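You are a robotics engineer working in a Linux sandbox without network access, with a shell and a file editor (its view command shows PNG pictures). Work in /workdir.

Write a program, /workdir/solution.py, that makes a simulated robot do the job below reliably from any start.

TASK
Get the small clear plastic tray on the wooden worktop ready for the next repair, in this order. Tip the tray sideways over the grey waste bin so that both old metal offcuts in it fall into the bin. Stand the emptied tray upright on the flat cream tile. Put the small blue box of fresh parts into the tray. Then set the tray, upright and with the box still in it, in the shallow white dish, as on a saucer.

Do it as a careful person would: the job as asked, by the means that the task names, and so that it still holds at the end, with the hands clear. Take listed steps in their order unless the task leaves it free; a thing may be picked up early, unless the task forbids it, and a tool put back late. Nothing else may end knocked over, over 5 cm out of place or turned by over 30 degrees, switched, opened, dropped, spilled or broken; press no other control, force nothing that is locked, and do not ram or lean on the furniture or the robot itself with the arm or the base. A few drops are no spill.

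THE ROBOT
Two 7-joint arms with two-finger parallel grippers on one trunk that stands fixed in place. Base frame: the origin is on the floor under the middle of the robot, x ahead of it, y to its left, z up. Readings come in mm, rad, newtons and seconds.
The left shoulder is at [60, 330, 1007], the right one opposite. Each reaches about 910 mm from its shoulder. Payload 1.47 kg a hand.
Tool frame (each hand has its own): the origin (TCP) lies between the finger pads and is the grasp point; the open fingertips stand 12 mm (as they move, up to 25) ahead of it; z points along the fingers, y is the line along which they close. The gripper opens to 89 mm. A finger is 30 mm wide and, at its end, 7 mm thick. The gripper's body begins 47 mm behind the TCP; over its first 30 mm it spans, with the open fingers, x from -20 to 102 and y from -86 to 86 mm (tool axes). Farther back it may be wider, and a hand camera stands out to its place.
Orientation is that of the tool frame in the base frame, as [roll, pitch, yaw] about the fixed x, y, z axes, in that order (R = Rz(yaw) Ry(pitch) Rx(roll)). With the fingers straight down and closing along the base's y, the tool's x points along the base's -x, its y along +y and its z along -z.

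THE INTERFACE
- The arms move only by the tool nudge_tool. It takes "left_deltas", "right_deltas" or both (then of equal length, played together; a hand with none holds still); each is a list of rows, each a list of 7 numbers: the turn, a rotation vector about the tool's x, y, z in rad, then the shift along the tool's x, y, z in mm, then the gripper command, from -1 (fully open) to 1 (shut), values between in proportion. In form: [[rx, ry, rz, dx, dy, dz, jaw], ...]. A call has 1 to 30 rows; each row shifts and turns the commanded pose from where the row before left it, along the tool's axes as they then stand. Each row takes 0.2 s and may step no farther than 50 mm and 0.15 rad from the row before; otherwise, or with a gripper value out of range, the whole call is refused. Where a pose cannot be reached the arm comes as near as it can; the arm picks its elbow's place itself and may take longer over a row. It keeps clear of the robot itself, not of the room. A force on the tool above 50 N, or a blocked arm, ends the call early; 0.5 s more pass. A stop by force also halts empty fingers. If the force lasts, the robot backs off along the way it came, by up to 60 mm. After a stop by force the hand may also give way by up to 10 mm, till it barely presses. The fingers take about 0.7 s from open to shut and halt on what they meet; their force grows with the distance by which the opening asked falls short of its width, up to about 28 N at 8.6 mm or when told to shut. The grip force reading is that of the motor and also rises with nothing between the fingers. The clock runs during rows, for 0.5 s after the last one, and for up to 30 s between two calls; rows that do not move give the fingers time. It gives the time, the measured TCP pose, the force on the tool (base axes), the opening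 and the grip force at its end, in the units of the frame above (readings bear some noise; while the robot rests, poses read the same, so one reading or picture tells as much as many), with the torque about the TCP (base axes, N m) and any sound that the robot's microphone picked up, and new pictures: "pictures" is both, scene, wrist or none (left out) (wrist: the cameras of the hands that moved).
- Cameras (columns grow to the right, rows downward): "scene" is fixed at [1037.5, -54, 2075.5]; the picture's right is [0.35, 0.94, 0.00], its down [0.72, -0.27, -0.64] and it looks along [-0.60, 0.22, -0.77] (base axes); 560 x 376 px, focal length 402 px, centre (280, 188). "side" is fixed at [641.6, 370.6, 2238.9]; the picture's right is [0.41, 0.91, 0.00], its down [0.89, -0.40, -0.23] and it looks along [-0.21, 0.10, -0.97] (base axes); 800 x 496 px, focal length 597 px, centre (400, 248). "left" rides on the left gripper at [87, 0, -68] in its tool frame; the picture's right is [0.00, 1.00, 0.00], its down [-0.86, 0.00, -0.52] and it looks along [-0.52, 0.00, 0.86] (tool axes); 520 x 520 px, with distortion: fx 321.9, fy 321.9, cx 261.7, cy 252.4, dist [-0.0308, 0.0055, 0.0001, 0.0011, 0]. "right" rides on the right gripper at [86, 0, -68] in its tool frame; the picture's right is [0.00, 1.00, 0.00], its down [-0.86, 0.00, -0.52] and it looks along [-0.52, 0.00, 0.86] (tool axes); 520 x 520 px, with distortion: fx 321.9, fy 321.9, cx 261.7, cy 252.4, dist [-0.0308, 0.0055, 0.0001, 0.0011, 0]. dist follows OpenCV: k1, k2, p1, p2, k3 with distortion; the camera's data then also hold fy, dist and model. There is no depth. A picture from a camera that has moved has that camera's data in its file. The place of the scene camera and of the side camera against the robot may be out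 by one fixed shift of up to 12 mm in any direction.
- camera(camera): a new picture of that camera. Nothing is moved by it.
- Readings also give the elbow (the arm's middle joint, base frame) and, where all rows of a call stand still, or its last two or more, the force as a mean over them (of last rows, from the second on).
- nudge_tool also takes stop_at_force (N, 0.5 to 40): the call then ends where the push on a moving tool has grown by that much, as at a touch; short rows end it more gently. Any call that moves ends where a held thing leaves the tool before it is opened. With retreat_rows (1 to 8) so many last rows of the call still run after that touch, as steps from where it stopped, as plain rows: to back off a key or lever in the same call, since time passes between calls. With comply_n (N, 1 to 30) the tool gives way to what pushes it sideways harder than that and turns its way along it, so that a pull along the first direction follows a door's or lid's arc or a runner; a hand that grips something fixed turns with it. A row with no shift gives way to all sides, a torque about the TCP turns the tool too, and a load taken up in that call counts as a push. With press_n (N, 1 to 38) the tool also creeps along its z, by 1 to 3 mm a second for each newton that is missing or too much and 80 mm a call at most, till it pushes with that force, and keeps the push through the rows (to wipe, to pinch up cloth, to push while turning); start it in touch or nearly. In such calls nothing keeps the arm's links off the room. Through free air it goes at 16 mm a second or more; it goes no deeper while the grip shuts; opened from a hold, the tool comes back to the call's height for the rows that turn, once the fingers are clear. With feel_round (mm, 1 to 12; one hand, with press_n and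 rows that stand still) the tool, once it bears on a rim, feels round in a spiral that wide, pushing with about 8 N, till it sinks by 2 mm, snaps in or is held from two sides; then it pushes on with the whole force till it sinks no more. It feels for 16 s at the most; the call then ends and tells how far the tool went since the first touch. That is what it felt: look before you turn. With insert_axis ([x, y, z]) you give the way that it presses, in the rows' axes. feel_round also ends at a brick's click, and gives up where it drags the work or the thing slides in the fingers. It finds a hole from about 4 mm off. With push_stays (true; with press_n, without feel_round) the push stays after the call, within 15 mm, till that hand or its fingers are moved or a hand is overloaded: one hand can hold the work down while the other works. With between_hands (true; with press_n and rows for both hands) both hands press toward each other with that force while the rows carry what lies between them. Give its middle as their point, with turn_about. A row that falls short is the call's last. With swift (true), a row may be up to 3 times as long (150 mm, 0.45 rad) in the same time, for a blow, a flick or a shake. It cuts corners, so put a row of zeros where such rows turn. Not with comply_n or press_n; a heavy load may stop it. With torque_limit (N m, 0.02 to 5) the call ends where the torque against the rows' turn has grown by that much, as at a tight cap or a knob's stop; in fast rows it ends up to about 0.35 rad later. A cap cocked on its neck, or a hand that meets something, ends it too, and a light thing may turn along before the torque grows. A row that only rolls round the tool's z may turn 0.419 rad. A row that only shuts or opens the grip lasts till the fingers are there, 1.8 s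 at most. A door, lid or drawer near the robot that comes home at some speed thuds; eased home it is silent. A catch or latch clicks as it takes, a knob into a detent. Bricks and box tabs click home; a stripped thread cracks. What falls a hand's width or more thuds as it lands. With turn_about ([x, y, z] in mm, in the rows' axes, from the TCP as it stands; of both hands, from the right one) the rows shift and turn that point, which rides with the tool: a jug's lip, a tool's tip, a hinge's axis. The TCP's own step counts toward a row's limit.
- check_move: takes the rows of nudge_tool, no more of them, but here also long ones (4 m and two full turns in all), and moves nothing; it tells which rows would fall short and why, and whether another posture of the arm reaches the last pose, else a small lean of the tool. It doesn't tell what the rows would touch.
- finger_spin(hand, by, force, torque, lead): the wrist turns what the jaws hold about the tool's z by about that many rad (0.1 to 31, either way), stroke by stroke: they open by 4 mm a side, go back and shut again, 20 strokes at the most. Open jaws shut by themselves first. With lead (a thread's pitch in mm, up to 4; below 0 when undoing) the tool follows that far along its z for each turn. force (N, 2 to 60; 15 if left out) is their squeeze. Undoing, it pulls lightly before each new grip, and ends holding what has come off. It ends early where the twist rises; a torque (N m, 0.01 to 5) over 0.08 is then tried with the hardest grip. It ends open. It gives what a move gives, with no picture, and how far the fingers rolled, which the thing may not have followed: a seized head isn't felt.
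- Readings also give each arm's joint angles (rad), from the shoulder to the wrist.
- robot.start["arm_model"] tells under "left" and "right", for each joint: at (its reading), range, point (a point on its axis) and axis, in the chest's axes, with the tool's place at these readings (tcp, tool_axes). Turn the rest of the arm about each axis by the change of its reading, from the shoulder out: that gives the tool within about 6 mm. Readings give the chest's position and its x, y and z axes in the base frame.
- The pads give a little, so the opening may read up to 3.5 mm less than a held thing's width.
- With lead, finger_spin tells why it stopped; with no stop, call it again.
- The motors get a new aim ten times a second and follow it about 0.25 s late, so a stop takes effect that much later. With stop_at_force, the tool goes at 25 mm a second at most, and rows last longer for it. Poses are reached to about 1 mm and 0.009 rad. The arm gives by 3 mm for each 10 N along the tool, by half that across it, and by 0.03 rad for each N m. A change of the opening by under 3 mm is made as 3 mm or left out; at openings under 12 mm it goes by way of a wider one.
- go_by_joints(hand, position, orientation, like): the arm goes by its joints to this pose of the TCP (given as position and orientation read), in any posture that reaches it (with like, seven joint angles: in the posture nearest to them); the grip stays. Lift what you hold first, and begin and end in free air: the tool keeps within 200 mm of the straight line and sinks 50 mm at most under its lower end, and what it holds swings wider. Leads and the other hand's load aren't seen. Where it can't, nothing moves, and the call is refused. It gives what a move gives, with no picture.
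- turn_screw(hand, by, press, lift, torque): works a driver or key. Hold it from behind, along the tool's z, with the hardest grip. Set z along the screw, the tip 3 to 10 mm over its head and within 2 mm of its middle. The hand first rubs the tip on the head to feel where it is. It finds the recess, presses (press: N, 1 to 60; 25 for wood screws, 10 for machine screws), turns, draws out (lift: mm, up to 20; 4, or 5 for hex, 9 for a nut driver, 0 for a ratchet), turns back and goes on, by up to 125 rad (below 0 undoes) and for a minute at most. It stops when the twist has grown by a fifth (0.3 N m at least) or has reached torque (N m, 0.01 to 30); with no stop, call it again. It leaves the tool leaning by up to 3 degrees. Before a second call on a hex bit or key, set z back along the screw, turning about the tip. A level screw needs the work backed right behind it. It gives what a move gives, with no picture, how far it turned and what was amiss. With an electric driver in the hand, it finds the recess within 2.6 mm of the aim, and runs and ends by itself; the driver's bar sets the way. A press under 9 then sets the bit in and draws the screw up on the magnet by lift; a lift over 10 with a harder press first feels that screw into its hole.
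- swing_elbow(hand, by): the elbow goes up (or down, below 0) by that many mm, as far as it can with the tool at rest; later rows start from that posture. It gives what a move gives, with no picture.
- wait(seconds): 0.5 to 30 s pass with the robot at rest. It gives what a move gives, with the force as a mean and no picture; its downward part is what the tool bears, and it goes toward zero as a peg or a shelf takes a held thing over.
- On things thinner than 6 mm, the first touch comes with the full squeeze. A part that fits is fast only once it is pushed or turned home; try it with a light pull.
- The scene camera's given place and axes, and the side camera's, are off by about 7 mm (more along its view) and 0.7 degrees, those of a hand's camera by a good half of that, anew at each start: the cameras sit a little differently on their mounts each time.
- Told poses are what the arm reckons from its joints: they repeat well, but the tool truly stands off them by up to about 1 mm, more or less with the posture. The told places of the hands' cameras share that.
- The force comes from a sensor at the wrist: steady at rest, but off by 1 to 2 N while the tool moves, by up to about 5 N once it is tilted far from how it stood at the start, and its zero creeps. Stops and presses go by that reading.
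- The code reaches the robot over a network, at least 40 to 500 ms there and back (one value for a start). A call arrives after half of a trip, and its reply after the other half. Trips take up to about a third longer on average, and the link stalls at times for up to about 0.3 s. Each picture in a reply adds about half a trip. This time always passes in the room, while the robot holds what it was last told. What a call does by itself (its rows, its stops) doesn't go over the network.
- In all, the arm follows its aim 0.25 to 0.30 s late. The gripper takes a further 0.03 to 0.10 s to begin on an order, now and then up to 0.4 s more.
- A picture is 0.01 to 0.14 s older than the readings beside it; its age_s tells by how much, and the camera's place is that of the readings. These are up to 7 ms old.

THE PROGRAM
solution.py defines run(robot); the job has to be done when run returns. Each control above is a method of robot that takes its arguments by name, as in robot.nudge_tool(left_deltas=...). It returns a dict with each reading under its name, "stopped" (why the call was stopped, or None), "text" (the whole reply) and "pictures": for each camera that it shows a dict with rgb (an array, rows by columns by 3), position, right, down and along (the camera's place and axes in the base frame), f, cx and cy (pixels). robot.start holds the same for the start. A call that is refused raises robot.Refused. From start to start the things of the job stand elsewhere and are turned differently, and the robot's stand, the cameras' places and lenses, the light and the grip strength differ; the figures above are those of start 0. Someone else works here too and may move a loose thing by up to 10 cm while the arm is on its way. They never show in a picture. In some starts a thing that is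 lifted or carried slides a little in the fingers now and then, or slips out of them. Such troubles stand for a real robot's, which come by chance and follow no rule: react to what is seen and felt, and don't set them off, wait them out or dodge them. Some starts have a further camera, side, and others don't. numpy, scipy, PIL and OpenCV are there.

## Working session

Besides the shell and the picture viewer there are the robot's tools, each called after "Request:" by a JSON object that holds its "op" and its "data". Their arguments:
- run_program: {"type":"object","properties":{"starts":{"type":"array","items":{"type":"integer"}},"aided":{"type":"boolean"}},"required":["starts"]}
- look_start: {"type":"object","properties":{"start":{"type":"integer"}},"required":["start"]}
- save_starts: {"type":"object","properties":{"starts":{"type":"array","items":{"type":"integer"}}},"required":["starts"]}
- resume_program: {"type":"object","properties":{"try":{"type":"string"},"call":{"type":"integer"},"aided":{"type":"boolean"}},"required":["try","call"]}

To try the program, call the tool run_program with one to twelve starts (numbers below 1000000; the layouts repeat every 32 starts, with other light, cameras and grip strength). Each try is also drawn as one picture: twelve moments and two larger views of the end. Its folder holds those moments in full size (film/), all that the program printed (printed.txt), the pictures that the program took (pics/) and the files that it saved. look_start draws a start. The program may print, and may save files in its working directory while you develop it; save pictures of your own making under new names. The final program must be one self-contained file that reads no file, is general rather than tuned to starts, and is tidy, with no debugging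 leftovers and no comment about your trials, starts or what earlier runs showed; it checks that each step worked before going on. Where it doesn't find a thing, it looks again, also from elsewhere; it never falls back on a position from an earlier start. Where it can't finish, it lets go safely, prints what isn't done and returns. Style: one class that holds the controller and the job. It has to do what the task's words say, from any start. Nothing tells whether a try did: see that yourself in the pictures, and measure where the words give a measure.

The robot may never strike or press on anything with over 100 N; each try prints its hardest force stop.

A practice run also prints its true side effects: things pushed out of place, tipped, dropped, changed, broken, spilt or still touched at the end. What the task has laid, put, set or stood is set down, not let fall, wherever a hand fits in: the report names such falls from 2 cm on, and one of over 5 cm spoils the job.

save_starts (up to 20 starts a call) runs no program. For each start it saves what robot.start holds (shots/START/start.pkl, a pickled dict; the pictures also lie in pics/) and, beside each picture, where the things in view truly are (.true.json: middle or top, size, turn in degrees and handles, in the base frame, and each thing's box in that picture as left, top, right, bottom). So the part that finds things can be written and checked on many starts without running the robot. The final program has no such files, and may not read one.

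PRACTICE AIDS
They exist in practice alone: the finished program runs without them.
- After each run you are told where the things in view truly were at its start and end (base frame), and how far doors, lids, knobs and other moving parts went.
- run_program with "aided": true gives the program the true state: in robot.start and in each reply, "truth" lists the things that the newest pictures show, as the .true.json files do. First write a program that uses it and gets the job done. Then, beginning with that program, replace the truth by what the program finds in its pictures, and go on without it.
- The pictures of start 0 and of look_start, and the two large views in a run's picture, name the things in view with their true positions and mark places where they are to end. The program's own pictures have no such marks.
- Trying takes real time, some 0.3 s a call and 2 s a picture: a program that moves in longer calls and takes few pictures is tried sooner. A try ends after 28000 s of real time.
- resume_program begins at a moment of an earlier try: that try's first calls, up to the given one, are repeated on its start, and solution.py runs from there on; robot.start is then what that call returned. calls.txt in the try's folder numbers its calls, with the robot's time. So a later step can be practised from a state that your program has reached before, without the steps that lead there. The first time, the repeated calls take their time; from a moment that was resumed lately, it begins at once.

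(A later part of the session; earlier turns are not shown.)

```bash
cd /workdir; cat src/55_look.py src/60_run.py
```

```text
    # ------------------------------------------------------------------------------ looking

    def view(self, camera, picture=None):
        """A picture of that camera, new unless given, with the camera's place put right."""
        view = make_view(picture or self.call("camera", camera=camera)["pictures"][camera])
        view.bench = self.bench
        if camera in HANDS:
            tool, wide = self.tool(camera), self.held and self.held.width > 2 * WALL
            view.camera = shifted(view.camera, tool[:3, :3] @ self.camera_shifts[camera])
            view.blockers = hand_solids(tool, self.gap(camera) + (9 if wide else 0))
        return view

    def survey(self):
        """Finds where the hands' cameras really sit, and the bench and the bin."""
        pictures = self.robot.start["pictures"]
        for hand, arm in self.arms.items():
            self.camera_shifts[hand] = camera_shift(make_view(pictures[hand]), self.tool(hand), self.gap(hand))
            arm.camera = shifted(arm.camera, self.camera_shifts[hand])
        self.overviews = [self.view(hand, pictures[hand]) for hand in HANDS]
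        views = self.overviews + [self.view(camera, pictures[camera]) for camera in pictures if camera not in HANDS]
        self.bench = fit_bench(self.overviews, fit_bench(views, search_bench(views, self.random), 40), 25)
        self.things["bin"] = fit_bin(self.overviews, fit_bin(views, search_bin(views, self.bench), 30), 25)

    def look(self, hand, overview=False):
        """Takes a picture with the hand's camera and brings all that is known up to date."""
        view = self.view(hand)
        if overview:
            self.overviews.append(view)
            view.bench = self.bench = fit_bench(self.overviews, self.bench, 10)
        if self.held:
            self.watch_held(view)
        view = blocked(view, furniture(self.bench, ("cabinet", "handles", "shelf"))
                       + arm_solids(self.arms[OTHER[hand]], self.joints(OTHER[hand])))
        for name in self.loose():
            if name in self.things:
                self.track(view, name)
        missing = []
        while missing != self.missing():
            missing = self.missing()
            for name in missing:
                self.search(view, name)
        if "box" in self.things and not self.held:
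            self.map_clutter(view)
        return view

    def loose(self):
        """The things that are not in a hand."""
        carried = (self.held.name, *riders(self.things, self.held.name)) if self.held else ()
        return [name for name in SIZE if name not in carried]

    def missing(self):
        return [name for name in self.loose() if name not in self.things]

    def view_of(self, view, name, host=None):
        """The view with all blanked out that could hide a thing or be taken for it."""
        below = (name, host, host_of(self.things, host))
        view = blocked(view, [thing_solid(other, frame) for other, frame in self.things.items() if other not in below])
        return view_for_tray(view, host, self.things[host]) if host and name == "tray" else view

    def track(self, view, name):
        """Refines where a thing stands as far as the picture shows it, or forgets it if it has gone."""
        frame, host = self.things[name], host_of(self.things, name)
        away = length(frame[:3, 3] - view.camera[:3, 3])
        seen = fit_thing(self.view_of(view, name, host), name, frame, 7)
        if away > 480 or seen.share < 0.2 or not seen.sides:
            return
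        if seen.mean > ON_HOST[name] if host else seen.worst > 0.3:
            self.things = after(self.things, name, partway(frame, seen.frame, max(ramp(away, 420, 220), 0.15)))
            if seen.sides >= 3:
                self.unchecked.discard(name)
        elif seen.share > 0.3 and (host or seen.mean < 0.45):
            self.forget(name)
        elif not riders(self.things, name):
            self.search(view, name)

    def search(self, view, name):
        """Looks for a thing on what may bear it, and then on the worktop."""
        found = None
        for host in HOSTS.get(name, ()):
            if found is None and host in self.things and host in self.loose() and name in self.last_seen:
                found = find_on_host(self.view_of(view, name, host), name, host, self.things[host] @ seat(host))
        if found is None:
            mistakable = name != "box" and set(self.missing()) - {name, "box"}
            found = find_on_worktop(self.view_of(view, name), name, 4 if mistakable else 3)
        if found is not None:
            self.things = stacked({**self.things, name: found})
            self.unchecked.discard(name)

    def forget(self, name):
        for gone in (name, *riders(self.things, name)):
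            self.last_seen[gone] = self.things.pop(gone)[:3, 3] * (1, 1, 0) + WORKTOP_Z * UP, 120

    def map_clutter(self, view):
        """Notes where other things than those of the job lie on the worktop."""
        known = [thing_solid(name, frame) for name, frame in self.things.items()]
        cells = transform(self.bench, grid(*WORK_CELLS, [FLOOR / 2])).reshape(*map(len, WORK_CELLS), 3)
        self.votes = np.clip(self.votes + clutter_votes(blocked(view, known)), -1, 1.5) * (distance(known, cells) > CELL)
        self.clutter = clutter_solids(self.bench, self.votes > 0)

    def size_up(self):
        """Measures the grip while the gripped thing still stands, and how a fit of its free pose errs."""
        held = self.held
        view, frame = self.view(held.hand), self.tool(held.hand) @ inverse(held.grip)
        frame = upright(np.append(frame[:2, 3], self.things[held.name][2, 3]), yaw_of(frame))
        self.things, host = after(self.things, held.name, frame), host_of(self.things, held.name)
        if held.load is not None:
            self.things["box"] = fit_thing(view, "box", self.things["box"], 4).frame
        plain = self.view_of(view, held.name, host)
        frame = fit_twisted(plain, frame) if held.name == "box" else fit_thing(plain, held.name, frame, 3).frame
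        self.things[held.name], held.grip = frame, inverse(frame) @ self.tool(held.hand)
        if held.load is not None:
            held.load = inverse(frame) @ self.things["box"]
        held.bias = inverse(frame) @ fit_held(view, held, frame, -np.inf).frame

    def watch_held(self, view):
        """Follows how the held thing slides in the fingers, and the box in the held tray."""
        held, tool, gap = self.held, self.tool(self.held.hand), self.gap(self.held.hand)
        guess = tool @ inverse(held.grip) @ held.bias
        if held.name == "box" and abs(gap - held.gap) > 1.5:
            guess, held.gap, held.width = fit_twisted(view, guess), gap, max(gap, SIZE["box"][0])
        shown = fit_held(view, held, guess)
        held.swung = shown.merit < LEAST_MERIT
        if not held.swung:
            frame = shown.frame @ inverse(held.bias)
            self.things[held.name], held.grip, held.load = frame, inverse(frame) @ tool, shown.load
            if held.load is not None:
                self.things["box"] = frame @ held.load

    def look_around(self):
        """Looks from one place after another until every thing is found, and seen where it was set down."""
        points = transform(self.bench, grid(np.arange(10, 900, 25), np.arange(10, 560, 25), [10]))
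        unseen = np.ones(len(points))
        for _ in range(10):
            wanted = self.unchecked.union(self.missing())
            if not wanted:
                return
            weights, options = np.zeros(len(points)), []
            for name in wanted:
                centre, spread = self.last_seen.get(name, (transform(self.bench, [WORK_MIDDLE])[0], 250))
                weights += unseen / (1 + (length(points - centre) / spread) ** 6)
            for hand, arm in self.arms.items():
                world = self.world(hand, self.things, least=20.0)
                world.low.append(solid(self.bench, (0, 0, 0), (1500, 620, 70)))
                plans = plan_look(arm, world, points, weights * (distance(world.tall, points) > 5), self.random)
                options += [(cost, hand, choose(plans, 0)) for cost in plans["cost"]]
            if options:
                _, hand, plan = min(options, key=lambda option: option[0])
                self.rest(OTHER[hand])
                self.set_gap(hand, GAP_OPEN)
                if self.go_to_posture(hand, plan["joints"]):
                    self.look(hand, overview=True)
                    unseen[plan["shown"]] *= 0.1
        if self.missing():
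            raise RuntimeError("not found: " + ", ".join(self.missing()))

    def peek(self, name):
        """Moves the held thing about so that the camera can look past it for a missing thing."""
        points = self.last_seen[name][0] + grid(*[np.linspace(-120, 120, 9)] * 2, [10])
        unseen = np.ones(len(points))
        for _ in range(6):
            if name in self.things or not self.held:
                return
            held, arm = self.held, self.arms[self.held.hand]
            plans = repeat(self.standing(held.hand, held.grip, held.width), 200)
            goals = turned(plans["tool"], np.outer(self.random.uniform(-0.6, 0.6, 200), UP))
            goals = shifted(goals, self.random.uniform((-130, -130, 0), (130, 130, 0), (200, 3)))
            goals[:, 2, 3] = WORKTOP_Z + self.random.uniform(120, 260, 200)
            plans = follow(arm, self.world(held.hand, self.things, held.name), plans, goals, held.name)
            if count(plans):
                shown = in_sight_past(arm, plans["tool"], points, plans["grip"], held.name)
                best = (shown @ unseen - 3 * plans["cost"]).argmax()
                unseen[shown[best]] *= 0.3
                self.convey([plans["tool"][best]])

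    def stands(self, name, planned):
        """Whether the thing is still about where it was when a move was planned."""
        return name in self.things and near(self.things[name], planned, 15, 0.25)

    # ----------------------------------------------------------------------------- handling

    def pick_up(self, way):
        """Aims at the thing, looking twice more on the way, and grips it."""
        hand, name, reach = way.hand, way.step.name, way.reach
        planned = self.things[name]
        self.rest(OTHER[hand])
        self.set_gap(hand, reach["gap"])
        if not self.go_to_posture(hand, reach["joints"]):
            return
        for _ in range(2):
            self.look(hand)
            if not self.stands(name, planned):
                return
            grasp = self.things[name] @ reach["open"]
            above = shifted(grasp, ABOVE * UP)
            if not self.can_follow(hand, [above, grasp]) or self.move(hand, [above], 20):
                return
        self.settle(hand, above)
        if self.move(hand, [grasp], 5, stop_at_force=6):
            return
        self.set_gap(hand, 0)
        if self.gap(hand) < 1.5 or not -5.5 < self.gap(hand) - reach["width"] < (22 if name == "box" else 4):
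            self.set_gap(hand, reach["gap"])
            return
        load = inverse(self.things["tray"]) @ self.things["box"] if "box" in riders(self.things, name) else None
        self.held = SimpleNamespace(hand=hand, name=name, grip=reach["grip"], load=load, gap=self.gap(hand),
                                    width=max(reach["width"], self.gap(hand)), origin=self.things[name])
        self.size_up()

    def carry(self, goals, step=42.0, **options):
        """Moves the held thing. Tells whether it got there, still between the fingers."""
        if not self.held:
            return False
        stopped = self.move(self.held.hand, goals, step, **options)
        self.things = after(self.things, self.held.name, self.tool(self.held.hand) @ inverse(self.held.grip))
        if self.gap(self.held.hand) < self.held.gap / 2 or "left the tool" in (stopped or ""):
            self.lose()
        return bool(self.held) and not stopped

    def convey(self, goals):
        """Carries the held thing from pose to pose, with a look at it after each."""
        for goal in goals:
            if not (self.held and self.can_follow(self.held.hand, [goal]) and self.carry([goal])):
                return False
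            self.inspect()
        return bool(self.held)

    def inspect(self):
        """Looks at the held thing, and puts it back if it has swung round in the fingers."""
        view = self.look(self.held.hand)
        if self.held.swung:
            self.let_go()
        return view

    def lose(self):
        """Notes that the thing has left the fingers, and opens them."""
        held, self.held = self.held, None
        self.forget(held.name)
        self.set_gap(held.hand, min(held.width + RELEASE, GAP_OPEN))

    def pour(self, plan):
        """Tips the tray over the bin and rights it, unless it has slid to the fingertips. Tells whether it is empty.

        It counts as empty when nothing shows in it, and both offcuts were heard to land or it was tipped twice.
        """
        planned, stages = self.things["bin"], plan["pour"]
        if not (self.convey(plan["path"][1:3]) and self.stands("bin", planned) and grip_depth(self.held) > LAST_DEPTH):
            return False
        self.thuds = self.thuds if self.pours else 0
        self.pours += self.carry(stages[1:], 34)
        if self.carry(stages[2::-1], 44):
            self.emptied = self.pours >= 2 or self.pours == 1 and self.thuds >= 2
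            self.check_empty(self.inspect())
        return self.emptied and bool(self.held)

    def check_empty(self, view):
        if self.emptied and self.pours < MOST_POURS and "tray" in self.things and not riders(self.things, "tray"):
            self.emptied = not shows_offcut(view, self.things["tray"])

    def set_down(self, step, plan):
        """Brings the held thing over its place, looking twice more, lowers it till it bears, and lets go."""
        held, planned = self.held, self.things.get(step.host)
        if not self.convey(plan["path"][-4:-2]):
            return
        for last in (False, True):
            if step.host and not self.stands(step.host, planned):
                return
            spot = spots_of(step, self.things)[plan["spot"]][0]
            ends = shifted(spot @ held.grip, np.outer(np.arange(DROPS[-1] + 3), UP))
            world = self.world(held.hand, self.things, held.name)
            drop = np.argmax(np.minimum(room_to_open(world, ends, np.full(len(ends), held.width)), 21))
            above = shifted(ends[0], step.lift * UP)
            if not self.can_follow(held.hand, [above, ends[drop]]) or not (last or self.convey([above])):
                return
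        self.settle(held.hand, above)
        lowest = ends[drop] if drop > 3 else shifted(ends[0], -4 * UP)
        through = ((step.lift < 20 or self.carry([shifted(ends[0], 20 * UP)], 5, stop_at_force=5))
                   and self.carry([lowest], 2, stop_at_force=3))
        height = self.tool(held.hand)[2, 3]
        if self.held and height > ends[drop, 2, 3] + 7:
            self.carry([above], 10)
        elif self.held:
            # The press is taken off first, or the fingers would sink as they open.
            rise = (height - lowest[2, 3]) * through + max(ends[drop, 2, 3] - height, 0) * (drop > 0)
            if rise > 1:
                self.move(held.hand, [shifted(self.tool(held.hand), rise * UP)])
            self.release(spot)
            self.shifted.append(None if step.host else held.name)

    def release(self, spot):
        """Opens the fingers on the thing at this spot, where it has yet to be seen."""
        held, self.held = self.held, None
        self.set_gap(held.hand, min(held.width + RELEASE, GAP_OPEN))
        self.things = after(self.things, held.name, spot)
        for name in (held.name, *riders(self.things, held.name)):
            self.unchecked.add(name)
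            self.last_seen[name] = spot[:3, 3], 60

    def finish_step(self, step, plan=None):
        """Does the rest of the step with the held thing, planning anew after each hitch."""
        for _ in range(6):
            to_pour = step.pour and not self.emptied
            if self.held and step.host in self.missing() and not to_pour:
                self.peek(step.host)
            if not self.held or step.host in self.missing() or to_pour and grip_depth(self.held) <= LAST_DEPTH:
                return
            plan = plan or self.plan_carry(step)
            if not plan:
                return
            if not to_pour or self.pour(plan):
                self.set_down(step, plan)
            plan = None

    def do_step(self, step):
        """Lifts the gripped thing and does the step with it; if it slides at once, it goes back for a new grip."""
        held, lift = self.held, 1.5 * step.lift
        plan, depth = self.plan_carry(step, lift), grip_depth(held)
        if not plan:
            self.let_go()
        elif self.carry([shifted(self.tool(held.hand), lift * UP)], 15):
            self.inspect()
            if step.pour and grip_depth(held) < depth - 4:
                self.finish_step(make_step(held.name, None, [(held.origin, 0)]))
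            else:
                self.finish_step(step, plan)
        if self.held:
            places = [(frame, 0) for frame in self.free_places(held.name)[:60]]
            self.finish_step(make_step(held.name, None, places + [(held.origin, 0)]))
        self.let_go()

    def let_go(self):
        """The last resort: feels its way back to where the held thing stood, and leaves it there."""
        held = self.held
        if not held:
            return
        down = held.origin @ held.grip
        if length((self.tool(held.hand) - down)[:2, 3]) > 15:
            plan = self.plan_carry(make_step(held.name, None, [(shifted(held.origin, 30 * UP), 0)]))
            self.carry(plan["path"][1:-1] if plan else [shifted(down, 70 * UP)], 10, stop_at_force=8)
        self.carry([down], 5, stop_at_force=4)
        if self.held:
            self.release(held.origin)

    # ------------------------------------------------------------------------------ the whole

    def undone(self):
        boxed = lies_in(self.things, "box", "tray")
        done = {"tip the offcuts into the bin": self.emptied, "stand the tray on the tile": self.stood,
                "put the box into the tray": boxed,
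                "set the tray in the dish": boxed and lies_in(self.things, "tray", "dish")}
        return [part for part in done if not done[part]]

    def work(self):
        self.survey()
        for _ in range(ROUNDS):
            self.look_around()
            self.stood |= self.emptied and lies_in(self.things, "tray", "tile")
            if not self.undone():
                return
            way = self.plan_next()
            if not way.hand:
                self.forget(way.step.name)
                continue
            self.pick_up(way)
            if self.held:
                self.do_step(way.step)
            self.back_off(way.hand)
            self.check_empty(self.look(way.hand))

    def run(self):
        try:
            self.work()
            for hand in HANDS:
                self.rest(hand)
        except (RuntimeError, self.robot.Refused) as trouble:
            print("Stopped:", trouble)
            self.let_go()
        print("Not done: " + "; ".join(self.undone()) if self.undone() else "The job is done.")


def run(robot):
    TrayJob(robot).run()
```

```bash
cd /workdir; cat src/30_see.py src/32_find.py
```

```text
# ---------------------------------------------------------------------------------- pictures

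def make_view(picture):
    """A picture as maps of tint (0 on wood, lower toward blue) and log brightness, with its camera."""
    rgb = cv2.GaussianBlur(np.asarray(picture["rgb"], np.float32), (0, 0), 0.8) + 6
    warmth, light = np.log(rgb[..., 0] / rgb[..., 2]), np.log(rgb.mean(2))
    wooden = (warmth > 0.5) & (warmth < 1.1) & (light > 3.5)
    for _ in range(3):
        wood = np.median(warmth[wooden]) if wooden.sum() > 500 else 0.65
        wooden = (np.abs(warmth - wood) < 0.15) & (light > 3.5)
    wood_light = np.median(light[wooden]) if wooden.sum() > 500 else np.median(light)
    return SimpleNamespace(camera=camera_pose(picture), focal=np.array([picture["f"], picture.get("fy", picture["f"])]),
                           centre=np.array([picture["cx"], picture["cy"]]) - 0.5,
                           dist=picture.get("dist", np.zeros(5)), blockers=[], bench=None, tray_only=False,
                           maps=np.dstack([warmth - wood, light - wood_light]).astype(np.float32))


def project(view, points):
    local = transform(inverse(view.camera), points)
    depth = np.maximum(local[..., 2], 1e-3)
    x, y = np.clip(local[..., 0] / depth, -2, 2), np.clip(local[..., 1] / depth, -2, 2)
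    k1, k2, p1, p2, k3 = view.dist
    square = x * x + y * y
    gain = 1 + square * (k1 + square * (k2 + square * k3))
    bent = np.stack([x * gain + 2 * p1 * x * y + p2 * (square + 2 * x * x),
                     y * gain + 2 * p2 * x * y + p1 * (square + 2 * y * y)], -1)
    return (bent * view.focal + view.centre).astype(np.float32)


def sample(view, points):
    """Tint and brightness where the picture shows these points (rows by columns by 3); NaN outside it."""
    return cv2.remap(view.maps, project(view, points), None, cv2.INTER_LINEAR,
                     borderMode=cv2.BORDER_CONSTANT, borderValue=(np.nan, np.nan))


def ramp(values, zero, one):
    return np.clip((values - zero) / (one - zero), 0, 1)


def plan_view(view, frame, xs, ys, height, blockers=()):
    """The picture laid onto a level plane of the frame; NaN where it shows something else."""
    points = transform(frame, grid(xs, ys, [height])).reshape(len(xs), len(ys), 3)
    maps = sample(view, points)
    maps[hidden(blockers, view.camera[:3, 3], points)] = np.nan
    return maps[..., 0], maps[..., 1]


def correlate(evidence, pattern):
    return cv2.filter2D(np.nan_to_num(evidence).astype(np.float32), -1, pattern.astype(np.float32),
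                        borderType=cv2.BORDER_CONSTANT)


def across(points, along, outward, eye):
    """Directions that cross an edge as the eye sees it, on its outward side."""
    normals = np.cross(along, points - eye)
    return normals * (np.sign((normals * outward).sum(-1)) / length(normals))[..., None]


def outline(body, eye, spacing):
    """Points on the outline of a block as the eye sees it, and outward directions across it."""
    eye = transform(body.back, [eye])[0]
    points, normals = [np.zeros((0, 3))], [np.zeros((0, 3))]
    for axis, first, second in itertools.product(range(3), (-1, 1), (-1, 1)):
        a, b, reach = (axis + 1) % 3, (axis + 2) % 3, body.half[axis]
        if (first * eye[a] > body.half[a]) != (second * eye[b] > body.half[b]):
            middle = np.zeros(3)
            middle[[a, b]] = first * body.half[a], second * body.half[b]
            span = 2 * reach * length((middle - eye)[[a, b]]) / length(middle - eye)
            edge = middle + np.outer(np.linspace(-reach, reach, int(span / spacing) + 2)[1:-1], np.eye(3)[axis])
            points.append(edge)
            normals.append(across(edge, np.eye(3)[axis], edge, eye))
    return transform(body.frame, np.concatenate(points)), np.concatenate(normals) @ body.frame[:3, :3].T


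def edges(view, points, normals, rate, blockers=(), band=0.0):
    """Edge points that a view shows, with the rule that rates the step from inside to outside.

    The step is taken over a band of the given width that lies outside the points.
    """
    eye, band = view.camera[:3, 3], np.broadcast_to(band, len(points))[:, None]
    shown = np.ones(len(points), bool)
    for probes in (points - 2 * normals, points + (band + 2) * normals) if len(points) else ():
        shown &= ~hidden([*blockers, *view.blockers], eye, probes) & ~np.isnan(sample(view, probes[None])[0, :, 0])
    return SimpleNamespace(view=view, points=points[shown], normals=normals[shown], band=band[shown], rate=rate,
                           pixel=length(points[shown] - eye)[:, None] / view.focal[0])


def rule(tint, light):
    """Rates a step by how much warmer and brighter it goes, from -1 to 1."""
    return lambda step: np.tanh(tint * step[..., 0] + light * step[..., 1])


TO_WARMER, TO_COOLER, TO_BRIGHTER = rule(2.9, 0), rule(-2.9, 0), rule(0, 1.25)
# The way out from a pale thing on wood, from the tray on something pale, and from within a wall to its lit top.
OFF_PALE, OFF_RIM, ONTO_RIM = rule(2.5, -1), rule(7, -3), rule(0, 5)


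def any_step(step):
    return np.tanh(np.hypot(step[..., 0], step[..., 1]) / 0.3)


def edge_rates(groups, motions=np.eye(4)[None], width=0.0):
    """How well each edge point lies on a step in its picture, after each of the motions."""
    rates = [np.zeros((len(motions), 0))]
    for group in groups:
        if len(group.points):
            reach = np.maximum(1.3 * group.pixel, width)
            inner, outer = (sample(group.view, transform(motions, group.points + offset * group.normals))
                            for offset in (-reach, group.band + reach))
            rates.append(np.nan_to_num(group.rate(outer - inner)))
    return np.hstack(rates)


def fit_edges(model, guess, spans, finest=0.1):
    """The pose near the guess whose model edges fit best; where they tell nothing, it keeps to the guess.

    model(pose) gives the edges; spans tells how far to search along and about the pose's own axes.
    """
    spans = np.array(spans, float)
    steps = grid(*[np.linspace(-1, 1, 7 if np.count_nonzero(spans) < 4 else 5) if span else [0] for span in spans])
    found, shares, scale = guess, np.zeros(6), 1.0
    while scale * spans.max() > 1.5 * finest:
        tried = shares + scale * steps
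        trials = guess @ pose((tried * spans)[:, :3], (tried * spans)[:, 3:])
        rates = edge_rates(model(found), trials @ inverse(found), max(0.25 * scale * spans.max(), 0.7))
        best = (rates.sum(1) - 3 * length(tried) ** 2).argmax()
        found, shares, scale = trials[best], tried[best], scale / 2
    return found


def furniture(bench, names=FURNITURE):
    return [solid(bench, *FURNITURE[name]) for name in names]


def search_bench(views, random):
    """The bench's pose, roughly: where its wood and its blue cabinet explain the colours best."""
    eyes, rays, tints = [], [], []
    for view in views:
        rows, columns = view.maps.shape[:2]
        pixels = grid(np.linspace(8, columns - 8, 26), np.linspace(8, rows - 8, 20))
        local = np.column_stack([(pixels - view.centre) / view.focal, np.ones(len(pixels))])
        rays.append(local @ view.camera[:3, :3].T)
        eyes.append(np.tile(view.camera[:3, 3], (len(pixels), 1)))
        tints.append(sample(view, (eyes[-1] + 500 * rays[-1])[None])[0, :, 0])
    eyes, rays, tints = (np.concatenate(parts) for parts in (eyes, rays, tints))
    wood, blue = np.nan_to_num(ramp(np.abs(tints), 0.3, 0.15)), np.nan_to_num(ramp(tints, -0.75, -0.9))

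    def benches(trials):
        return upright(trials * (1, 1, 0) + WORKTOP_Z * UP, trials[:, 2]) @ pose(-WORK_MIDDLE)

    def scores(trials):
        back = inverse(benches(trials))
        start = transform(back, eyes).astype(np.float32)
        along = (rays @ np.swapaxes(back[:, :3, :3], 1, 2)).astype(np.float32)
        top, shelf, cabinet = (entry(*FURNITURE[name], start, along) for name in ("worktop", "shelf", "cabinet"))
        planks = np.minimum(top, shelf)
        return (planks < cabinet) @ (2.5 * wood - 0.5 - blue) + (cabinet < planks) @ (4 * blue - 0.3 - 0.5 * wood)

    trials = random.uniform((100, -900, -np.pi), (1000, 900, np.pi), (5000, 3))
    for spread in (80, 50, 30, 20, 12, 8):
        rated = np.concatenate([scores(part) for part in np.array_split(trials, len(trials) // 100)])
        best = trials[np.argsort(-rated)[:int(spread / 2)]]
        trials = np.concatenate([best, random.choice(best, 600) + random.normal(0, spread, (600, 3)) * (1, 1, 0.002)])
    return benches(best[:1])[0]


def fit_bench(views, guess, reach):
    def model(bench):
        groups = []
        for view, name in itertools.product(views, ("worktop", "shelf", "cabinet")):
            body, = furniture(bench, [name])
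            others = furniture(bench, {"worktop", "shelf", "cabinet", "handles"} - {name})
            points, normals = outline(body, view.camera[:3, 3], 8 if name == "cabinet" else 20)
            near = transform(inverse(bench), points)[:, 0] < 900
            rate = TO_WARMER if name == "cabinet" else TO_COOLER
            groups.append(edges(view, points[near], normals[near], rate, others))
        return groups

    middle = pose(WORK_MIDDLE)
    found = fit_edges(lambda frame: model(frame @ inverse(middle)), guess @ middle, (reach, reach, 0, 0, 0, reach / 500), 0.4)
    return found @ inverse(middle)


def search_bin(views, bench):
    """The bin's pose, roughly: where a dull grey cone stands on the worktop."""
    cell, score = 5, 0
    xs, ys, span = np.arange(-200, 800, cell), np.arange(-200, 700, cell), np.arange(-160, 161, cell)
    radius = np.hypot(*np.meshgrid(span, span))
    for view, share in itertools.product(views, (0, 0.5, 1)):
        tint, light = plan_view(view, bench, xs, ys, share * BIN_HEIGHT, view.blockers)
        grey = ramp(tint, -0.35, -0.5) * ramp(tint, -0.95, -0.8) * ramp(light, 0.6, 0.3)
        beyond = radius - BIN_FOOT - share * (BIN_RIM - BIN_FOOT)
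        score = score + correlate(grey - 0.5 * ramp(tint, -0.35, -0.2), (beyond < 0) - 0.6 * (np.abs(beyond - 20) < 20))
    score[(xs < 50) | (xs > 500)] = score[:, (ys < 50) | (ys > 520)] = -np.inf
    i, j = np.unravel_index(score.argmax(), score.shape)
    return bench @ pose((xs[i], ys[j], 0))


def bin_edges(view, frame):
    angles = np.linspace(0, 2 * np.pi, 90, endpoint=False)
    ring = np.column_stack([np.cos(angles), np.sin(angles), 0 * angles])
    foot, top = frame[:3, 3] + BIN_FOOT * ring, frame[:3, 3] + BIN_RIM * ring + BIN_HEIGHT * UP
    facing = ((view.camera[:3, 3] - foot) * (ring - UP * (BIN_RIM - BIN_FOOT) / BIN_HEIGHT)).sum(1) > 0
    sides = [edges(view, np.linspace(foot[i], top[i], 25), np.tile(ring[i], (25, 1)), any_step)
             for i in np.flatnonzero(facing != np.roll(facing, 1))]
    return [edges(view, top, ring, any_step), edges(view, foot[facing], ring[facing], TO_WARMER), *sides]


def fit_bin(views, guess, reach):
    return fit_edges(lambda frame: sum((bin_edges(view, frame) for view in views), []), guess, (reach, reach, 0, 0, 0, 0), 0.4)


SPACING = 3.0
WORK_CELLS = np.arange(0, 900, CELL), np.arange(0, 600, CELL)
# How well its outline suits a picture at the least, where a thing stands on its host.
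ON_HOST = {"tray": 0.2, "box": 0.45}
# A held thing whose edges suit the picture less than this, out of 100, has swung round in the fingers.
LEAST_MERIT = 22
BOX, LABEL = (47.0, 45.2, 33.5), (29.3, 40.9)
# Stretches of a finger's outline in its camera, from the middle of its pad's end: both ends and the way outward.
FINGER_EDGES = np.array([((-15.2, 0, -4), (-14.8, 0, -34), (-1, 0, 0)), ((-11, 0, -0.3), (11, 0, -0.3), (0, 0, 1)),
                         ((14.6, 1.5, -0.6), (14.6, 5, -0.6), (0, 0, 1)), ((14.6, 7.5, -3), (14.6, 7.5, -14), (0, 1, 0)),
                         ((14.6, 8.5, -19), (14.6, 8.5, -36), (0, 1, 0))])


def camera_shift(view, tool, gap):
    """How far the hand's camera sits from its told place, in tool axes, judged by the open fingers."""
    lines = np.concatenate([FINGER_EDGES, FINGER_EDGES * (1, -1, 1)])
    first, last, outward = np.moveaxis(np.repeat(lines, 8, 0), 1, 0)
    points = first + np.resize(np.linspace(0, 1, 8), len(first))[:, None] * (last - first)
    points += np.outer(np.repeat((1, -1), len(first) // 2), (0, gap / 2, 0)) + fingertip(gap) * UP
    normals = across(points, last - first, outward, (inverse(tool) @ view.camera)[:3, 3]) @ tool[:3, :3].T
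    found = fit_edges(lambda frame: [edges(view, transform(frame, points), normals, TO_BRIGHTER)], tool, (14, 14, 14, 0, 0, 0), 0.05)
    return -(inverse(tool) @ found)[:3, 3]


def rim(size, frame, eye, inset=0.0):
    """Points round a thing's top, so far in from its outside, and outward directions across that line."""
    x, y, z = size
    points, outward = [], []
    for out, reach, run in (((1, 0, 0), x / 2, y / 2), ((-1, 0, 0), x / 2, y / 2), ((0, 1, 0), y / 2, x / 2), ((0, -1, 0), y / 2, x / 2)):
        along = np.arange(CORNER - run, run - CORNER, SPACING)
        points.append(np.multiply(out, reach - inset) + np.outer(along, np.cross(UP, out)) + z * UP)
        outward.append(np.tile(out, (len(along), 1)))
    points, outward = transform(frame, np.concatenate(points)), np.concatenate(outward) @ frame[:3, :3].T
    return points, across(points, np.cross(frame[:3, 2], outward), outward, eye)


def box_edges(view, frame):
    """The outline of the box, which is not quite square, and that of its label, which tells how it is turned."""
    eye, (x, y, z) = view.camera[:3, 3], BOX
    ends = grid((-9, 9), (-17.5, 17.5), [z])
    lengthwise, crosswise = sample(view, transform(frame, [ends, ends[:, [1, 0, 2]]]))[..., 0]
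    frame = frame @ upright((0, 0, 0), np.pi / 2 * (np.nansum(crosswise - lengthwise) > 0))
    body = solid(frame, (-x / 2, -y / 2, 0), (x / 2, y / 2, z))
    return [edges(view, *outline(body, eye, SPACING), TO_WARMER), edges(view, *rim((*LABEL, z), frame, eye), TO_COOLER)]


def thing_edges(view, name, frame):
    """The edges of a thing: those that tell whether it is there, and for a hollow one the inside of its rim.

    Pale things show their outline against the worktop's wood, and elsewhere only their lit rims.
    """
    if name == "box":
        return box_edges(view, frame)
    eye, size = view.camera[:3, 3], SIZE[name]
    points, normals = rim(size, frame, eye, 0.7 * view.tray_only)
    face = np.maximum(-size[2] * normals[:, 2], 0)
    if view.tray_only:
        return [edges(view, points, normals, OFF_RIM, band=face)]
    inner = [edges(view, *rim(size, frame, eye, WALL), ONTO_RIM)] if name in HOLLOW else []
    if view.bench is None or abs(frame[2, 3] - WORKTOP_Z) > 1:
        return [edges(view, points, normals, OFF_RIM), *inner]
    rays = points + (face[:, None] + 3) * normals - eye
    behind = eye + rays * ((WORKTOP_Z - eye[2]) / np.minimum(rays[:, 2:], -1))
    on_wood = (transform(inverse(view.bench), behind)[:, :2].min(1) > 5) & ~hidden(view.blockers, eye, behind)
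    return [edges(view, points[on_wood], normals[on_wood], OFF_PALE, band=face[on_wood]), *inner]


def sighting(view, name, frame):
    """How much of a thing at this pose shows, and how well its outline, its worst side and its inner edges suit the picture."""
    (outer, *others), (x, y, _) = thing_edges(view, name, frame), SIZE[name]
    rates, inner = edge_rates([outer], width=1.0)[0], edge_rates(others, width=1.0)[0]
    if name == "box" and len(rates):
        rates = rates * ramp((sample(view, (outer.points - 2 * outer.normals)[None])[0, :, 0] < -0.85).mean(), 0.1, 0.3)
    local = transform(inverse(frame), outer.points)[:, :2] / (x, y)
    sides = np.argmax(np.hstack([local, -local]), 1)
    means = [rates[sides == side].mean() for side in range(4) if (sides == side).sum() >= 5]
    return SimpleNamespace(name=name, frame=frame, sides=len(means), share=len(rates) * SPACING / (2 * (x + y)),
                           mean=rates.mean() if means else 0.0, worst=min(means, default=0.0),
                           inner=inner.sum() / max(len(inner), 1))


def fit_thing(view, name, guess, reach):
    frame = fit_edges(lambda frame: thing_edges(view, name, frame), guess, (reach, reach, 0, 0, 0, reach / 50))
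    return sighting(view, name, frame)


def altered(record, **fields):
    return SimpleNamespace(**{**vars(record), **fields})


def blocked(view, solids):
    return altered(view, blockers=view.blockers + solids)


def blanked(view, mask):
    return altered(view, maps=np.where(mask[..., None], np.nan, view.maps).astype(np.float32))


def filled(mask):
    """The mask with each of its patches filled out to a convex one."""
    mask = mask.astype(np.uint8)
    for contour in cv2.findContours(mask, cv2.RETR_EXTERNAL, cv2.CHAIN_APPROX_SIMPLE)[0]:
        cv2.fillConvexPoly(mask, cv2.convexHull(contour), 1)
    return mask


def tints_shown(view, points):
    tints = sample(view, points[None])[0, :, 0]
    return tints[np.isfinite(tints) & ~hidden(view.blockers, view.camera[:3, 3], points)]


def view_for_tray(view, host, frame):
    """The view without the box and the host's edges, lest they be taken for the tray's.

    Where the tile shows warmer than what stands on it, all so warm gets one colour. Else the edges are blanked out.
    """
    view, eye = blanked(view, cv2.dilate(filled(view.maps[..., 0] < -0.85), np.ones((3, 3)))), view.camera[:3, 3]
    if host == "tile":
        top = transform(frame, grid(np.arange(-42, 43, 2), np.arange(-30, 31, 2), [20]))
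        middle, margin = (tints_shown(view, points) for points in (top, rim(SIZE[host], frame, eye, 3.5)[0]))
        if min(len(middle), len(margin)) > 15 and np.percentile(margin, 70) > np.percentile(middle, 30) + 0.065:
            maps = np.clip(view.maps - np.percentile(middle, 30), 0, 0.1) * (2.2, 0)
            return altered(view, maps=maps.astype(np.float32), tray_only=True)
    lines = [outline(thing_solid(host, frame), eye, 1)[0]]
    lines += [rim(SIZE[host], frame, eye, inset)[0] for inset in (0, WALL) if host in HOLLOW]
    mask, radius = np.zeros(view.maps.shape[:2], np.uint8), round(2 * view.focal[0] / length(frame[:3, 3] - eye))
    for pixel in project(view, np.concatenate(lines)).round().astype(int).tolist():
        cv2.circle(mask, pixel, radius, 1, -1)
    return blanked(view, mask)


def search_thing(view, name):
    """The likeliest poses of a thing on the worktop, roughly: where a patch of its colour and size lies on wood."""
    x, y, z = SIZE[name]
    (xs, ys), span = WORK_CELLS, np.arange(-84, 85, CELL)
    tint, light = np.stack([plan_view(view, view.bench, xs, ys, height, view.blockers) for height in (0.1 * z, z)], 1)
    blue = ramp(tint, -0.95, -1.3)
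    pale = ramp(tint, -0.25, -0.45) * ramp(light, -0.6, -0.2) * (1 - blue)
    own, other = np.mean((blue, pale) if name == "box" else (pale, blue), 1)
    yaws, scores = np.arange(0, np.pi, np.pi / 18), []
    for yaw in yaws:
        local = grid(span, span, [0]) @ upright((0, 0, 0), yaw)[:3, :3]
        beyond = (np.abs(local[:, :2]) - (x / 2, y / 2)).max(1).reshape(len(span), -1)
        core, ring = ramp(beyond, 2, -2) * (beyond > -20), ramp(np.abs(beyond - 9), 7, 4)
        scores.append(correlate(2 * own + 1.4 * other - 1, core / core.sum()) - correlate(own + other / 2, ring / ring.sum()))
    best, poses = np.max(scores, 0), []
    for _ in range(4):
        i, j = np.unravel_index(best.argmax(), best.shape)
        if best[i, j] > 0.15:
            poses.append(view.bench @ upright((xs[i], ys[j], 0), yaws[np.argmax(np.array(scores)[:, i, j])]))
        best[length(grid(xs - xs[i], ys - ys[j])).reshape(best.shape) < 0.6 * x] = 0
    return poses


def find_on_worktop(view, name, sides=4):
    """The pose of a thing that shows so many sides and suits the picture better than another would, or None."""
    def merit(seen):
        return (seen.mean + seen.worst) / 2 * (seen.sides >= sides) - 0.1 * (4 - seen.sides)

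    guesses = search_thing(view, name)
    if name == "box":
        guesses = [guess @ upright((0, 0, 0), yaw) for guess in guesses for yaw in (0, -0.5, 0.5)]
    for seen in sorted((fit_thing(view, name, guess, 11 if name == "box" else 7) for guess in guesses), key=merit, reverse=True):
        rivals = [other for other in SIZE if "box" not in (name, other) and other != name]
        if merit(seen) > (0.75 if name == "box" else 0.58) and all(
                fit_thing(view, other, seen.frame, 7).mean < seen.mean for other in rivals):
            return seen.frame
    return None


def find_on_host(view, name, host, seat_frame):
    """The pose of a thing that stands on its host, or within its walls, or None."""
    corners = grid((-0.5, 0.5), (-0.5, 0.5), [0]) * np.subtract(SIZE[name], WALL)
    room_for_it = np.divide(SIZE[host][:2], 2) - WALL if host in HOLLOW else np.inf
    shifts, guesses = grid(np.arange(-50, 51, 2.5), np.arange(-37.5, 38, 2.5), [0]), []
    for yaw in np.arange(0, np.pi / (1 + (name == "box")), np.pi / 36):
        turn = upright((0, 0, 0), yaw)
        fitting = shifts[(np.abs(shifts[:, None] + transform(turn, corners))[..., :2] < room_for_it).all((1, 2))]
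        if len(fitting):
            motions = seat_frame @ pose(fitting) @ inverse(seat_frame)
            scores = edge_rates(thing_edges(view, name, seat_frame @ turn), motions, 1.2).sum(1)
            guesses.append((scores.max(), motions[scores.argmax()] @ seat_frame @ turn))
    seen = max((fit_thing(view, name, frame, 3) for _, frame in sorted(guesses, key=lambda guess: -guess[0])[:3]),
               key=lambda seen: seen.mean + seen.inner)
    return seen.frame if seen.sides >= 3 and seen.worst > 0.2 and seen.mean + min(seen.inner, 0.1) > 0.62 else None


def fit_held(view, held, guess, margin=3.0):
    """The held thing's pose near the guess, and that of its load in it: between the pads it may slide and turn.

    A slide counts only where it suits the picture better, by this margin, than a shift of the load alone.
    """
    def model(frame):
        if held.load is None:
            return thing_edges(view, held.name, frame), []
        box = frame @ held.load
        return thing_edges(blocked(view, [thing_solid("box", box)]), "tray", frame), thing_edges(view, "box", box)

    def fit(frame, reach, sway, finest):
        spans = (reach, sway * (1 if held.width > 2 * WALL else 0.4), reach, 0, reach / 35, 0)
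        return fit_edges(lambda pads: sum(model(pads @ inverse(pivot)), []), frame @ pivot, spans, finest) @ inverse(pivot)

    def merit(frame, load=held.load):
        rates = [edge_rates(own, (frame @ inverse(guess))[None])]
        if load is not None:
            rates.append(edge_rates(borne, (frame @ load @ inverse(guess @ held.load))[None]))
        slide, rates = difference(guess @ pivot, frame @ pivot)[0], np.hstack(rates)
        return 100 * rates.sum() / max(rates.size, 1) - 0.7 * length(slide) - 1.5 * max(slide[2], 0)

    view = altered(view, bench=None)
    own, borne = model(guess)
    pivot = upright(transform(held.grip, [(fingertip(held.gap) - 5) * UP])[0], np.arctan2(held.grip[0, 1], -held.grip[1, 1]))
    slides = pose([(0, 0, 0), (0, 0, -5), (0, 0, -10), (-7, 0, -3), (7, 0, -3), (-7, 0, 4), (7, 0, 4)])
    slid = max((fit(guess @ pivot @ slide @ inverse(pivot), 3.5, 1.5, 0.5) for slide in slides), key=merit)
    slid, still = fit(slid, 1.5, 0.7, 0.1), fit(guess, 0, 1.5, 0.1)
    load = None if held.load is None else inverse(still) @ fit_thing(view, "box", still @ held.load, 6).frame
    frame, load = (slid, held.load) if merit(slid) > merit(still, load) + margin else (still, load)
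    return SimpleNamespace(frame=frame, load=load, merit=merit(frame, load))


def fit_twisted(view, guess):
    """The pose of the box, which shutting fingers may have turned and pushed a good way."""
    tries = [fit_thing(view, "box", guess @ upright((0, 0, 0), yaw), 14) for yaw in np.linspace(-0.6, 0.6, 7)]
    return max((fit_thing(view, "box", seen.frame, 3) for seen in tries), key=lambda seen: seen.mean + seen.inner).frame


def grip_depth(held):
    """How far below the held thing's top the pads reach."""
    return SIZE[held.name][2] - transform(held.grip, grid((-15, 15), [0], [fingertip(held.gap)]))[:, 2].min()


def shows_offcut(view, frame):
    """Whether the tray's floor shows a short and narrow patch that is warmer than its surroundings."""
    x, y, _ = SIZE["tray"]
    xs, ys = np.arange(-x / 2 - 8, x / 2 + 8, 0.5), np.arange(-y / 2 - 8, y / 2 + 8, 0.5)
    tint, _ = plan_view(view, frame, xs, ys, FLOOR + 1.5, view.blockers)
    shown = np.outer(np.abs(xs) < x / 2 - WALL, np.abs(ys) < y / 2 - WALL) & np.isfinite(tint)
    tint = cv2.GaussianBlur(np.nan_to_num(tint, nan=np.median(tint[shown]) if shown.any() else 0), (0, 0), 1.5)
    backdrop = np.max([cv2.morphologyEx(tint, cv2.MORPH_OPEN, np.ones(shape)) for shape in ((15, 15), (55, 1), (1, 55))], 0)
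    marked = shown & (tint > backdrop + 0.04)
    return bool((cv2.connectedComponentsWithStats(marked.astype(np.uint8))[2][1:, cv2.CC_STAT_AREA] > 60).any())


def clutter_votes(view):
    """For each cell of the worktop, 1 where the picture shows something dark or blue, and -1 where it shows wood."""
    tint, light = plan_view(view, view.bench, *WORK_CELLS, 0, view.blockers)
    shown = cv2.erode(np.isfinite(tint).astype(np.uint8), np.ones((5, 5))) > 0
    return shown * (1.0 * ((tint < -0.35) & ((light < -0.6) | (tint < -0.95))) - (tint > -0.25))


def clutter_solids(bench, taken):
    """The worktop's taken cells as one low solid, with specks left out and notches filled."""
    taken = filled(cv2.morphologyEx(taken.astype(np.uint8), cv2.MORPH_OPEN, np.ones((4, 4))))
    body = solid(bench, (0, 0, 0), (0, 0, CLUTTER_HEIGHT), "map")
    body.field = CELL * (cv2.distanceTransform(1 - taken, cv2.DIST_L2, 5) - cv2.distanceTransform(taken, cv2.DIST_L2, 5))
    return [body] if taken.any() else []
```

```bash
cd /workdir; cat t_moved.py; echo ------; cat t_moved2.py; echo -----; cat dev/base.py dev/real.py; cat d.sh
```

```text
# how often is a displaced box out of reach?
from t_plan import *
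from multiprocessing import Pool
import lib
def cases(s,n=6):
    j=job(s); rnd=np.random.default_rng(s); out=[]; j.things['tray']=j.things['tile']@seat('tile'); F=j.things['box']; w=j.world('left',j.things,'box')
    while len(out)<n:
        a,d=rnd.uniform(0,6.28),rnd.uniform(40,100); G=shifted(F,(d*np.cos(a),d*np.sin(a),0))
        feet=transform(G,grid((-23,0,23),(-23,0,23),[8,30]))
        if distance(w.tall+w.low[1:],feet).min()>6 and distance(furniture(j.bench,['cupboard']),feet-200*UP).max()<-10: out.append(G)
    return j,out
def reach(j,least):
    best=99
    for skews in ASKEW:
        for hand,arm in j.arms.items():
            r=plan_reach(arm,j.world(hand,j.things,None,least),skewed(grips_for('box',False),skews),j.things['box'],j.random)
            r=plan_lift(arm,j.world(hand,j.things,'box',least),r,SimpleNamespace(name='box',lift=ABOVE))
            if count(r): best=min(best,r['cost'].min())
        if best<9: break
    return best
def one(s):
    j,G=cases(s); out=[]
    if s==19: G.append(upright((675,24,895),np.radians(51)))
    for k,g in enumerate(G):
        j.things['box']=g; c=reach(j,10.); c=c if c<30 else 100+reach(j,4.)
        out.append((s,k,c,g,length((g-j.things['bin'])[:2,3]),(inverse(j.bench)@g)[:2,3]))
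    return out
if __name__=='__main__':
    R=sum(Pool(2).map(one,range(31)),[]); pickle.dump(R,open('moved.pkl','wb')); c=np.array([r[2] for r in R])
    print(len(c),'easy',(c<9).sum(),'hard',((c>=9)&(c<30)).sum(),'tight',((c>=100)&(c<130)).sum(),'none',(c>=130).sum())
    print(*[f"{r[0]}.{r[1]}:{r[3][:2,3].round()} bin{r[4]:.0f} b{r[5].round()} {r[2]-100:.0f}" for r in R if r[2]>=130],sep='\n')
------
from t_plan import *
np.set_printoptions(suppress=True,precision=0)
R=[r for r in pickle.load(open('moved.pkl','rb')) if r[2]>=100]
def sample_grips(rnd,n,roll,back,slack):
    head=rnd.uniform(0,2*np.pi,n); lean=rnd.uniform(-.2,1.35,n); ro=rnd.uniform(-roll,roll,n); b=rnd.uniform(0,back,n)
    sk=np.abs(wrap(head,np.pi/2)); ext=47*(np.cos(sk)+np.sin(sk))
    g=upright(np.zeros((n,3)),head)@pose(np.column_stack([-b,0*b,0*b]),np.column_stack([ro,0*ro,0*ro]))@pose(turn=np.column_stack([0*lean,-lean,0*lean]))@pose(turn=(np.pi,0,0))
    c=np.column_stack([-15*np.clip(lean/.5,-1,1),0*lean,0*lean+fingertip(47)-5]); g[:,:2,3]-=np.einsum('nij,nj->ni',g[:,:3,:3],c)[:,:2]
    g[:,2,3]=17+fingertip(47)*np.cos(lean)+15*np.abs(np.sin(lean))
    return {'grip':g,'open':g,'width':ext,'gap':np.minimum(ext+slack,86),'cost':0*b,'kind':np.arange(n),'info':np.degrees(np.column_stack([sk,lean,ro,np.radians(b)]))}
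for s,k,c,G,_,_ in R:
    j=job(s); j.things['tray']=j.things['tile']@seat('tile'); j.things['box']=G; line=f'{s}.{k}'
    for name,a in (('fine',(0,0,30)),('narrow',(0,0,12)),('back',(0,15,12)),('roll',(.4,0,16)),('all',(.4,15,14))):
        best=None
        for hand,arm in j.arms.items():
            r=plan_reach(arm,j.world(hand,j.things,None,6.),sample_grips(j.random,3000,*a),G,j.random)
            if count(r) and (best is None or r['cost'][0]<best[0]): best=(r['cost'][0],hand[0],r['info'][0],count(r))
        line+=f' | {name} '+(f'{best[0]:.0f}{best[1]} {best[2]} n{best[3]}' if best else '-')
    print(line)
-----

# ======== dev layer
import pickle, time
NAMES={'screw tray':'tray','waste bin':'bin','ceramic soldering tile':'tile','motors box':'box','parts dish':'dish'}
def truth_poses(things):
    out={}
    for t in things:
        if t['name'] in NAMES and 'tilt' in t and 'centre' in t and (t['name']!='motors box' or sorted(t['size'])==[34,46,48]):
            n=NAMES[t['name']]; h=270 if n=='bin' else SIZE[n][2]
            out[n]=upright((*t['centre'][:2],t['centre'][2]-h/2),0 if n=='bin' else np.radians(t['yaw']+(90 if n in('tray','box') else 0)))
    return out
def short(T): return f"{np.round(T[:3,3],1).tolist()} y{np.degrees(yaw_of(T)):.0f}"
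def desc(w):
    if not w.hand: return 'none'
    r=w.reach; sk=np.degrees(wrap(yaw_of(r['open']),np.pi/2)); return f"{w.step.name}->{w.step.host} {w.hand[0]} w{r['width']:2.0f} l{np.degrees(np.arcsin(r['grip'][2,0])):3.0f} s{sk:3.0f} c{w.cost:4.1f}"
class Dev(TrayJob):
    verbose=False
    def __init__(self,robot):
        super().__init__(robot); self.log=[('start',{},robot.start,None)]; self.note=None; self.phase='survey'; self.out=open('dev.txt','w')
    def say(self,*a): print(f'[{len(self.log)-1}]',*a,file=self.out,flush=True)
    def call(self,control,**k):
        try: r=super().call(control,**k)
        except self.robot.Refused as e:
            self.say('REFUSED',control,e); raise
        h=self.held
        if 'truth' in r: self.watch_truth(r)
        self.log.append((control,k,r,dict(phase=self.phase,things=dict(self.things),bench=self.bench,emptied=self.emptied,held=dict(vars(h)) if h else None)))
        if h and 'truth' in r and control!='camera' and self.gap(h.hand)<h.gap+3:
            c=[t['centre'] for t in r['truth'] if NAMES.get(t['name'])==h.name and 'tilt' in t and 'centre' in t and (h.name!='box' or sorted(t['size'])==[34,46,48])]
            if c:
                c=transform(inverse(self.tool(h.hand)),c)[0]
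                if hasattr(h,'c') and length(c-h.c)>3.6: self.say('  SLID',h.name,(c-h.c).round(1),'in thing',(h.grip[:3,:3]@(c-h.c)).round(1),f"t{r['time_s']} since grip {r['time_s']-h.t0:.1f} z{self.tool(h.hand)[2,3]:.0f} n{len(k.get(h.hand+'_deltas',[]))}")
                if not hasattr(h,'c'): h.t0=r['time_s']
                h.c=c
        h=k.get('hand') or ('left' if 'left_deltas' in k else 'right')
        snd=[l for l in r['text'].split('\n') if 'sound' in l.lower() or 'heard' in l.lower()]
        if (self.verbose or r.get('stopped') or snd) and control!='camera':
            n=len(k.get(h+'_deltas',[]))
            self.say(f"  {control[:5]} {h[0]} n{n} t{r.get('time_s')} p{r.get(h+'_position')} gap {r.get(h+'_finger_gap')} gf {r.get(h+'_gripper_force')} F{r.get(h+'_ft_force')}", (r['stopped'] or '')[:110], *snd)
        return r
    def watch_truth(self,r):
        seen=self.__dict__.setdefault('seen',{}); held=self.held and (self.held.name,'box' if self.held.load is not None else '') or ()
        for n,f in truth_poses(r['truth']).items():
            if n in held or n in self.unchecked: seen.pop(n,None); continue
            if n in seen and length((f-seen[n])[:3,3])>8: self.say('MOVED',n,short(seen[n]),'->',short(f),self.phase)
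            seen[n]=f
        for n in held: seen.pop(n,None)
    def save(self): pickle.dump(self.log,open('log.pkl','wb'))
    def plan_next(self):
        t=time.process_time(); w=super().plan_next(); self.say('PLAN',desc(w),f'{time.process_time()-t:.0f}s'); return w
    def plan_dish_shift(self,cost,rate):
        w=super().plan_dish_shift(cost,rate); self.say(f'dish cost {cost:.1f}',w and desc(w)); return w
    def plan_carry(self,step,lift=0.):
        p=super().plan_carry(step,lift)
        if p is None: self.say('NO CARRY')
        elif 'pour' in p:
            t=p['pour'][-1]@inverse(self.held.grip); self.say(f"  pour c{p['cost']:.1f} tray at",((t@pose((0,0,9)))[:3,3]-self.things['bin'][:3,3]-270*UP).round(),'down in tray',(-t[2,:3]).round(2),'tool z',p['pour'][-1][:3,2].round(2))
        return p
    def let_go(self):
        if self.held: self.say('LET GO',self.held.name,getattr(self.held,'swung',None))
        super().let_go()
    def lose(self): self.say('LOST',self.held.name); super().lose()
def _wrap(name):
    def f(self,*a,**k):
        old,self.phase=self.phase,name
        if name!='look_around': self.say(name)
        try: return getattr(TrayJob,name)(self,*a,**k)
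        finally: self.phase=old if name=='put_aside' else 'after'
    return f
for _n in ('pick_up','pour','set_down','look_around','peek'): setattr(Dev,_n,_wrap(_n))
def go(cls,robot):
    j=cls(robot)
    try: j.run()
    finally: j.say('END',j.undone(),j.reading['time_s']); j.save()
class Real(Dev):
    def truth(self):
        return truth_poses(self.log[-1][2].get('truth',[]))
    def look(self,hand,overview=False):
        before=dict(self.things); g=self.held and self.held.grip; t=time.process_time()
        view=super().look(hand,overview); tr=self.truth(); out=[]
        self.log[-1][3]['after']=dict(things=dict(self.things),held=dict(vars(self.held)) if self.held else None,clutter=self.clutter,bench=self.bench)
        for n in SIZE:
            if n in before and n not in self.things: out.append(f'FORGOT {n}')
            elif n in self.things and n not in before: out.append(f'found {n} {short(self.things[n])}')
            elif n in self.things and n in self.loose() and not near(before[n],self.things[n],8,.15): out.append(f'JUMP {n} {short(before[n])} -> {short(self.things[n])}')
            if n in tr and n in self.things:
                e=(self.things[n]@pose((0,0,SIZE[n][2]/2))-tr[n]@pose((0,0,SIZE[n][2]/2)))[:3,3]; y=np.degrees(wrap(yaw_of(self.things[n])-yaw_of(tr[n]),np.pi/2 if n=='box' else np.pi))
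                if length(e)>6 or abs(y)>4 and lean_of(self.things[n])<.3: out.append(f'ERR {n} {e.round(1)} {y:.0f}')
        if self.held and g is not None and not near(g,self.held.grip,2,.04):
            d=inverse(g)@self.held.grip; out.append(f'slid {self.held.name} {difference(g,self.held.grip)[0].round(1)} {np.degrees(length(difference(g,self.held.grip)[1])):.0f}deg depth {grip_depth(self.held):.1f}')
        if out: self.say('  look','; '.join(out))
        return view
    def check_empty(self,view):
        e=self.emptied; super().check_empty(view)
        if self.pours and not self.emptied: self.say('NOT EMPTY',e,self.thuds,self.pours)
    def size_up(self):
        g=self.held.grip; super().size_up(); h=self.held
        self.say(f'  grip {h.name} gap {h.gap} off {difference(g,h.grip)[0].round(1)} {np.degrees(difference(g,h.grip)[1][2]):.0f} bias {h.bias[:3,3].round(1)} {np.degrees(lean_of(h.bias)):.0f} depth {grip_depth(h):.1f}')
def run(robot): go(Real,robot)
# dev log without the quiet lines
for r in "$@"; do echo "== $r"; grep -vE 'the force on the tool changed|\] (pick_up|pour|set_down)$|dish cost .* None$|  pour c|heard: thud, thud$|   grip .* off \[ *-?[01]\.[0-9]* +-?[01]\.[0-9]* +-?[01]\.[0-9]* *\]' runs/$(echo $r | sed 's/_/_start/')/dev.txt | sed -E 's/ p\[.*F\[[^]]*\]//; s/found ([a-z]+) \[[^]]*\] y-?[0-9]+/+\1/g; s/  +/ /g' | grep -v 'look +dish; +tile; +tray; +box$' | cut -c1-150 | uniq | awk '/PLAN/{printf "%s %s%s%s%s%s%s | ",$1,$3,$4,$5,$6,$7,$8; next} {print}'; done
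```

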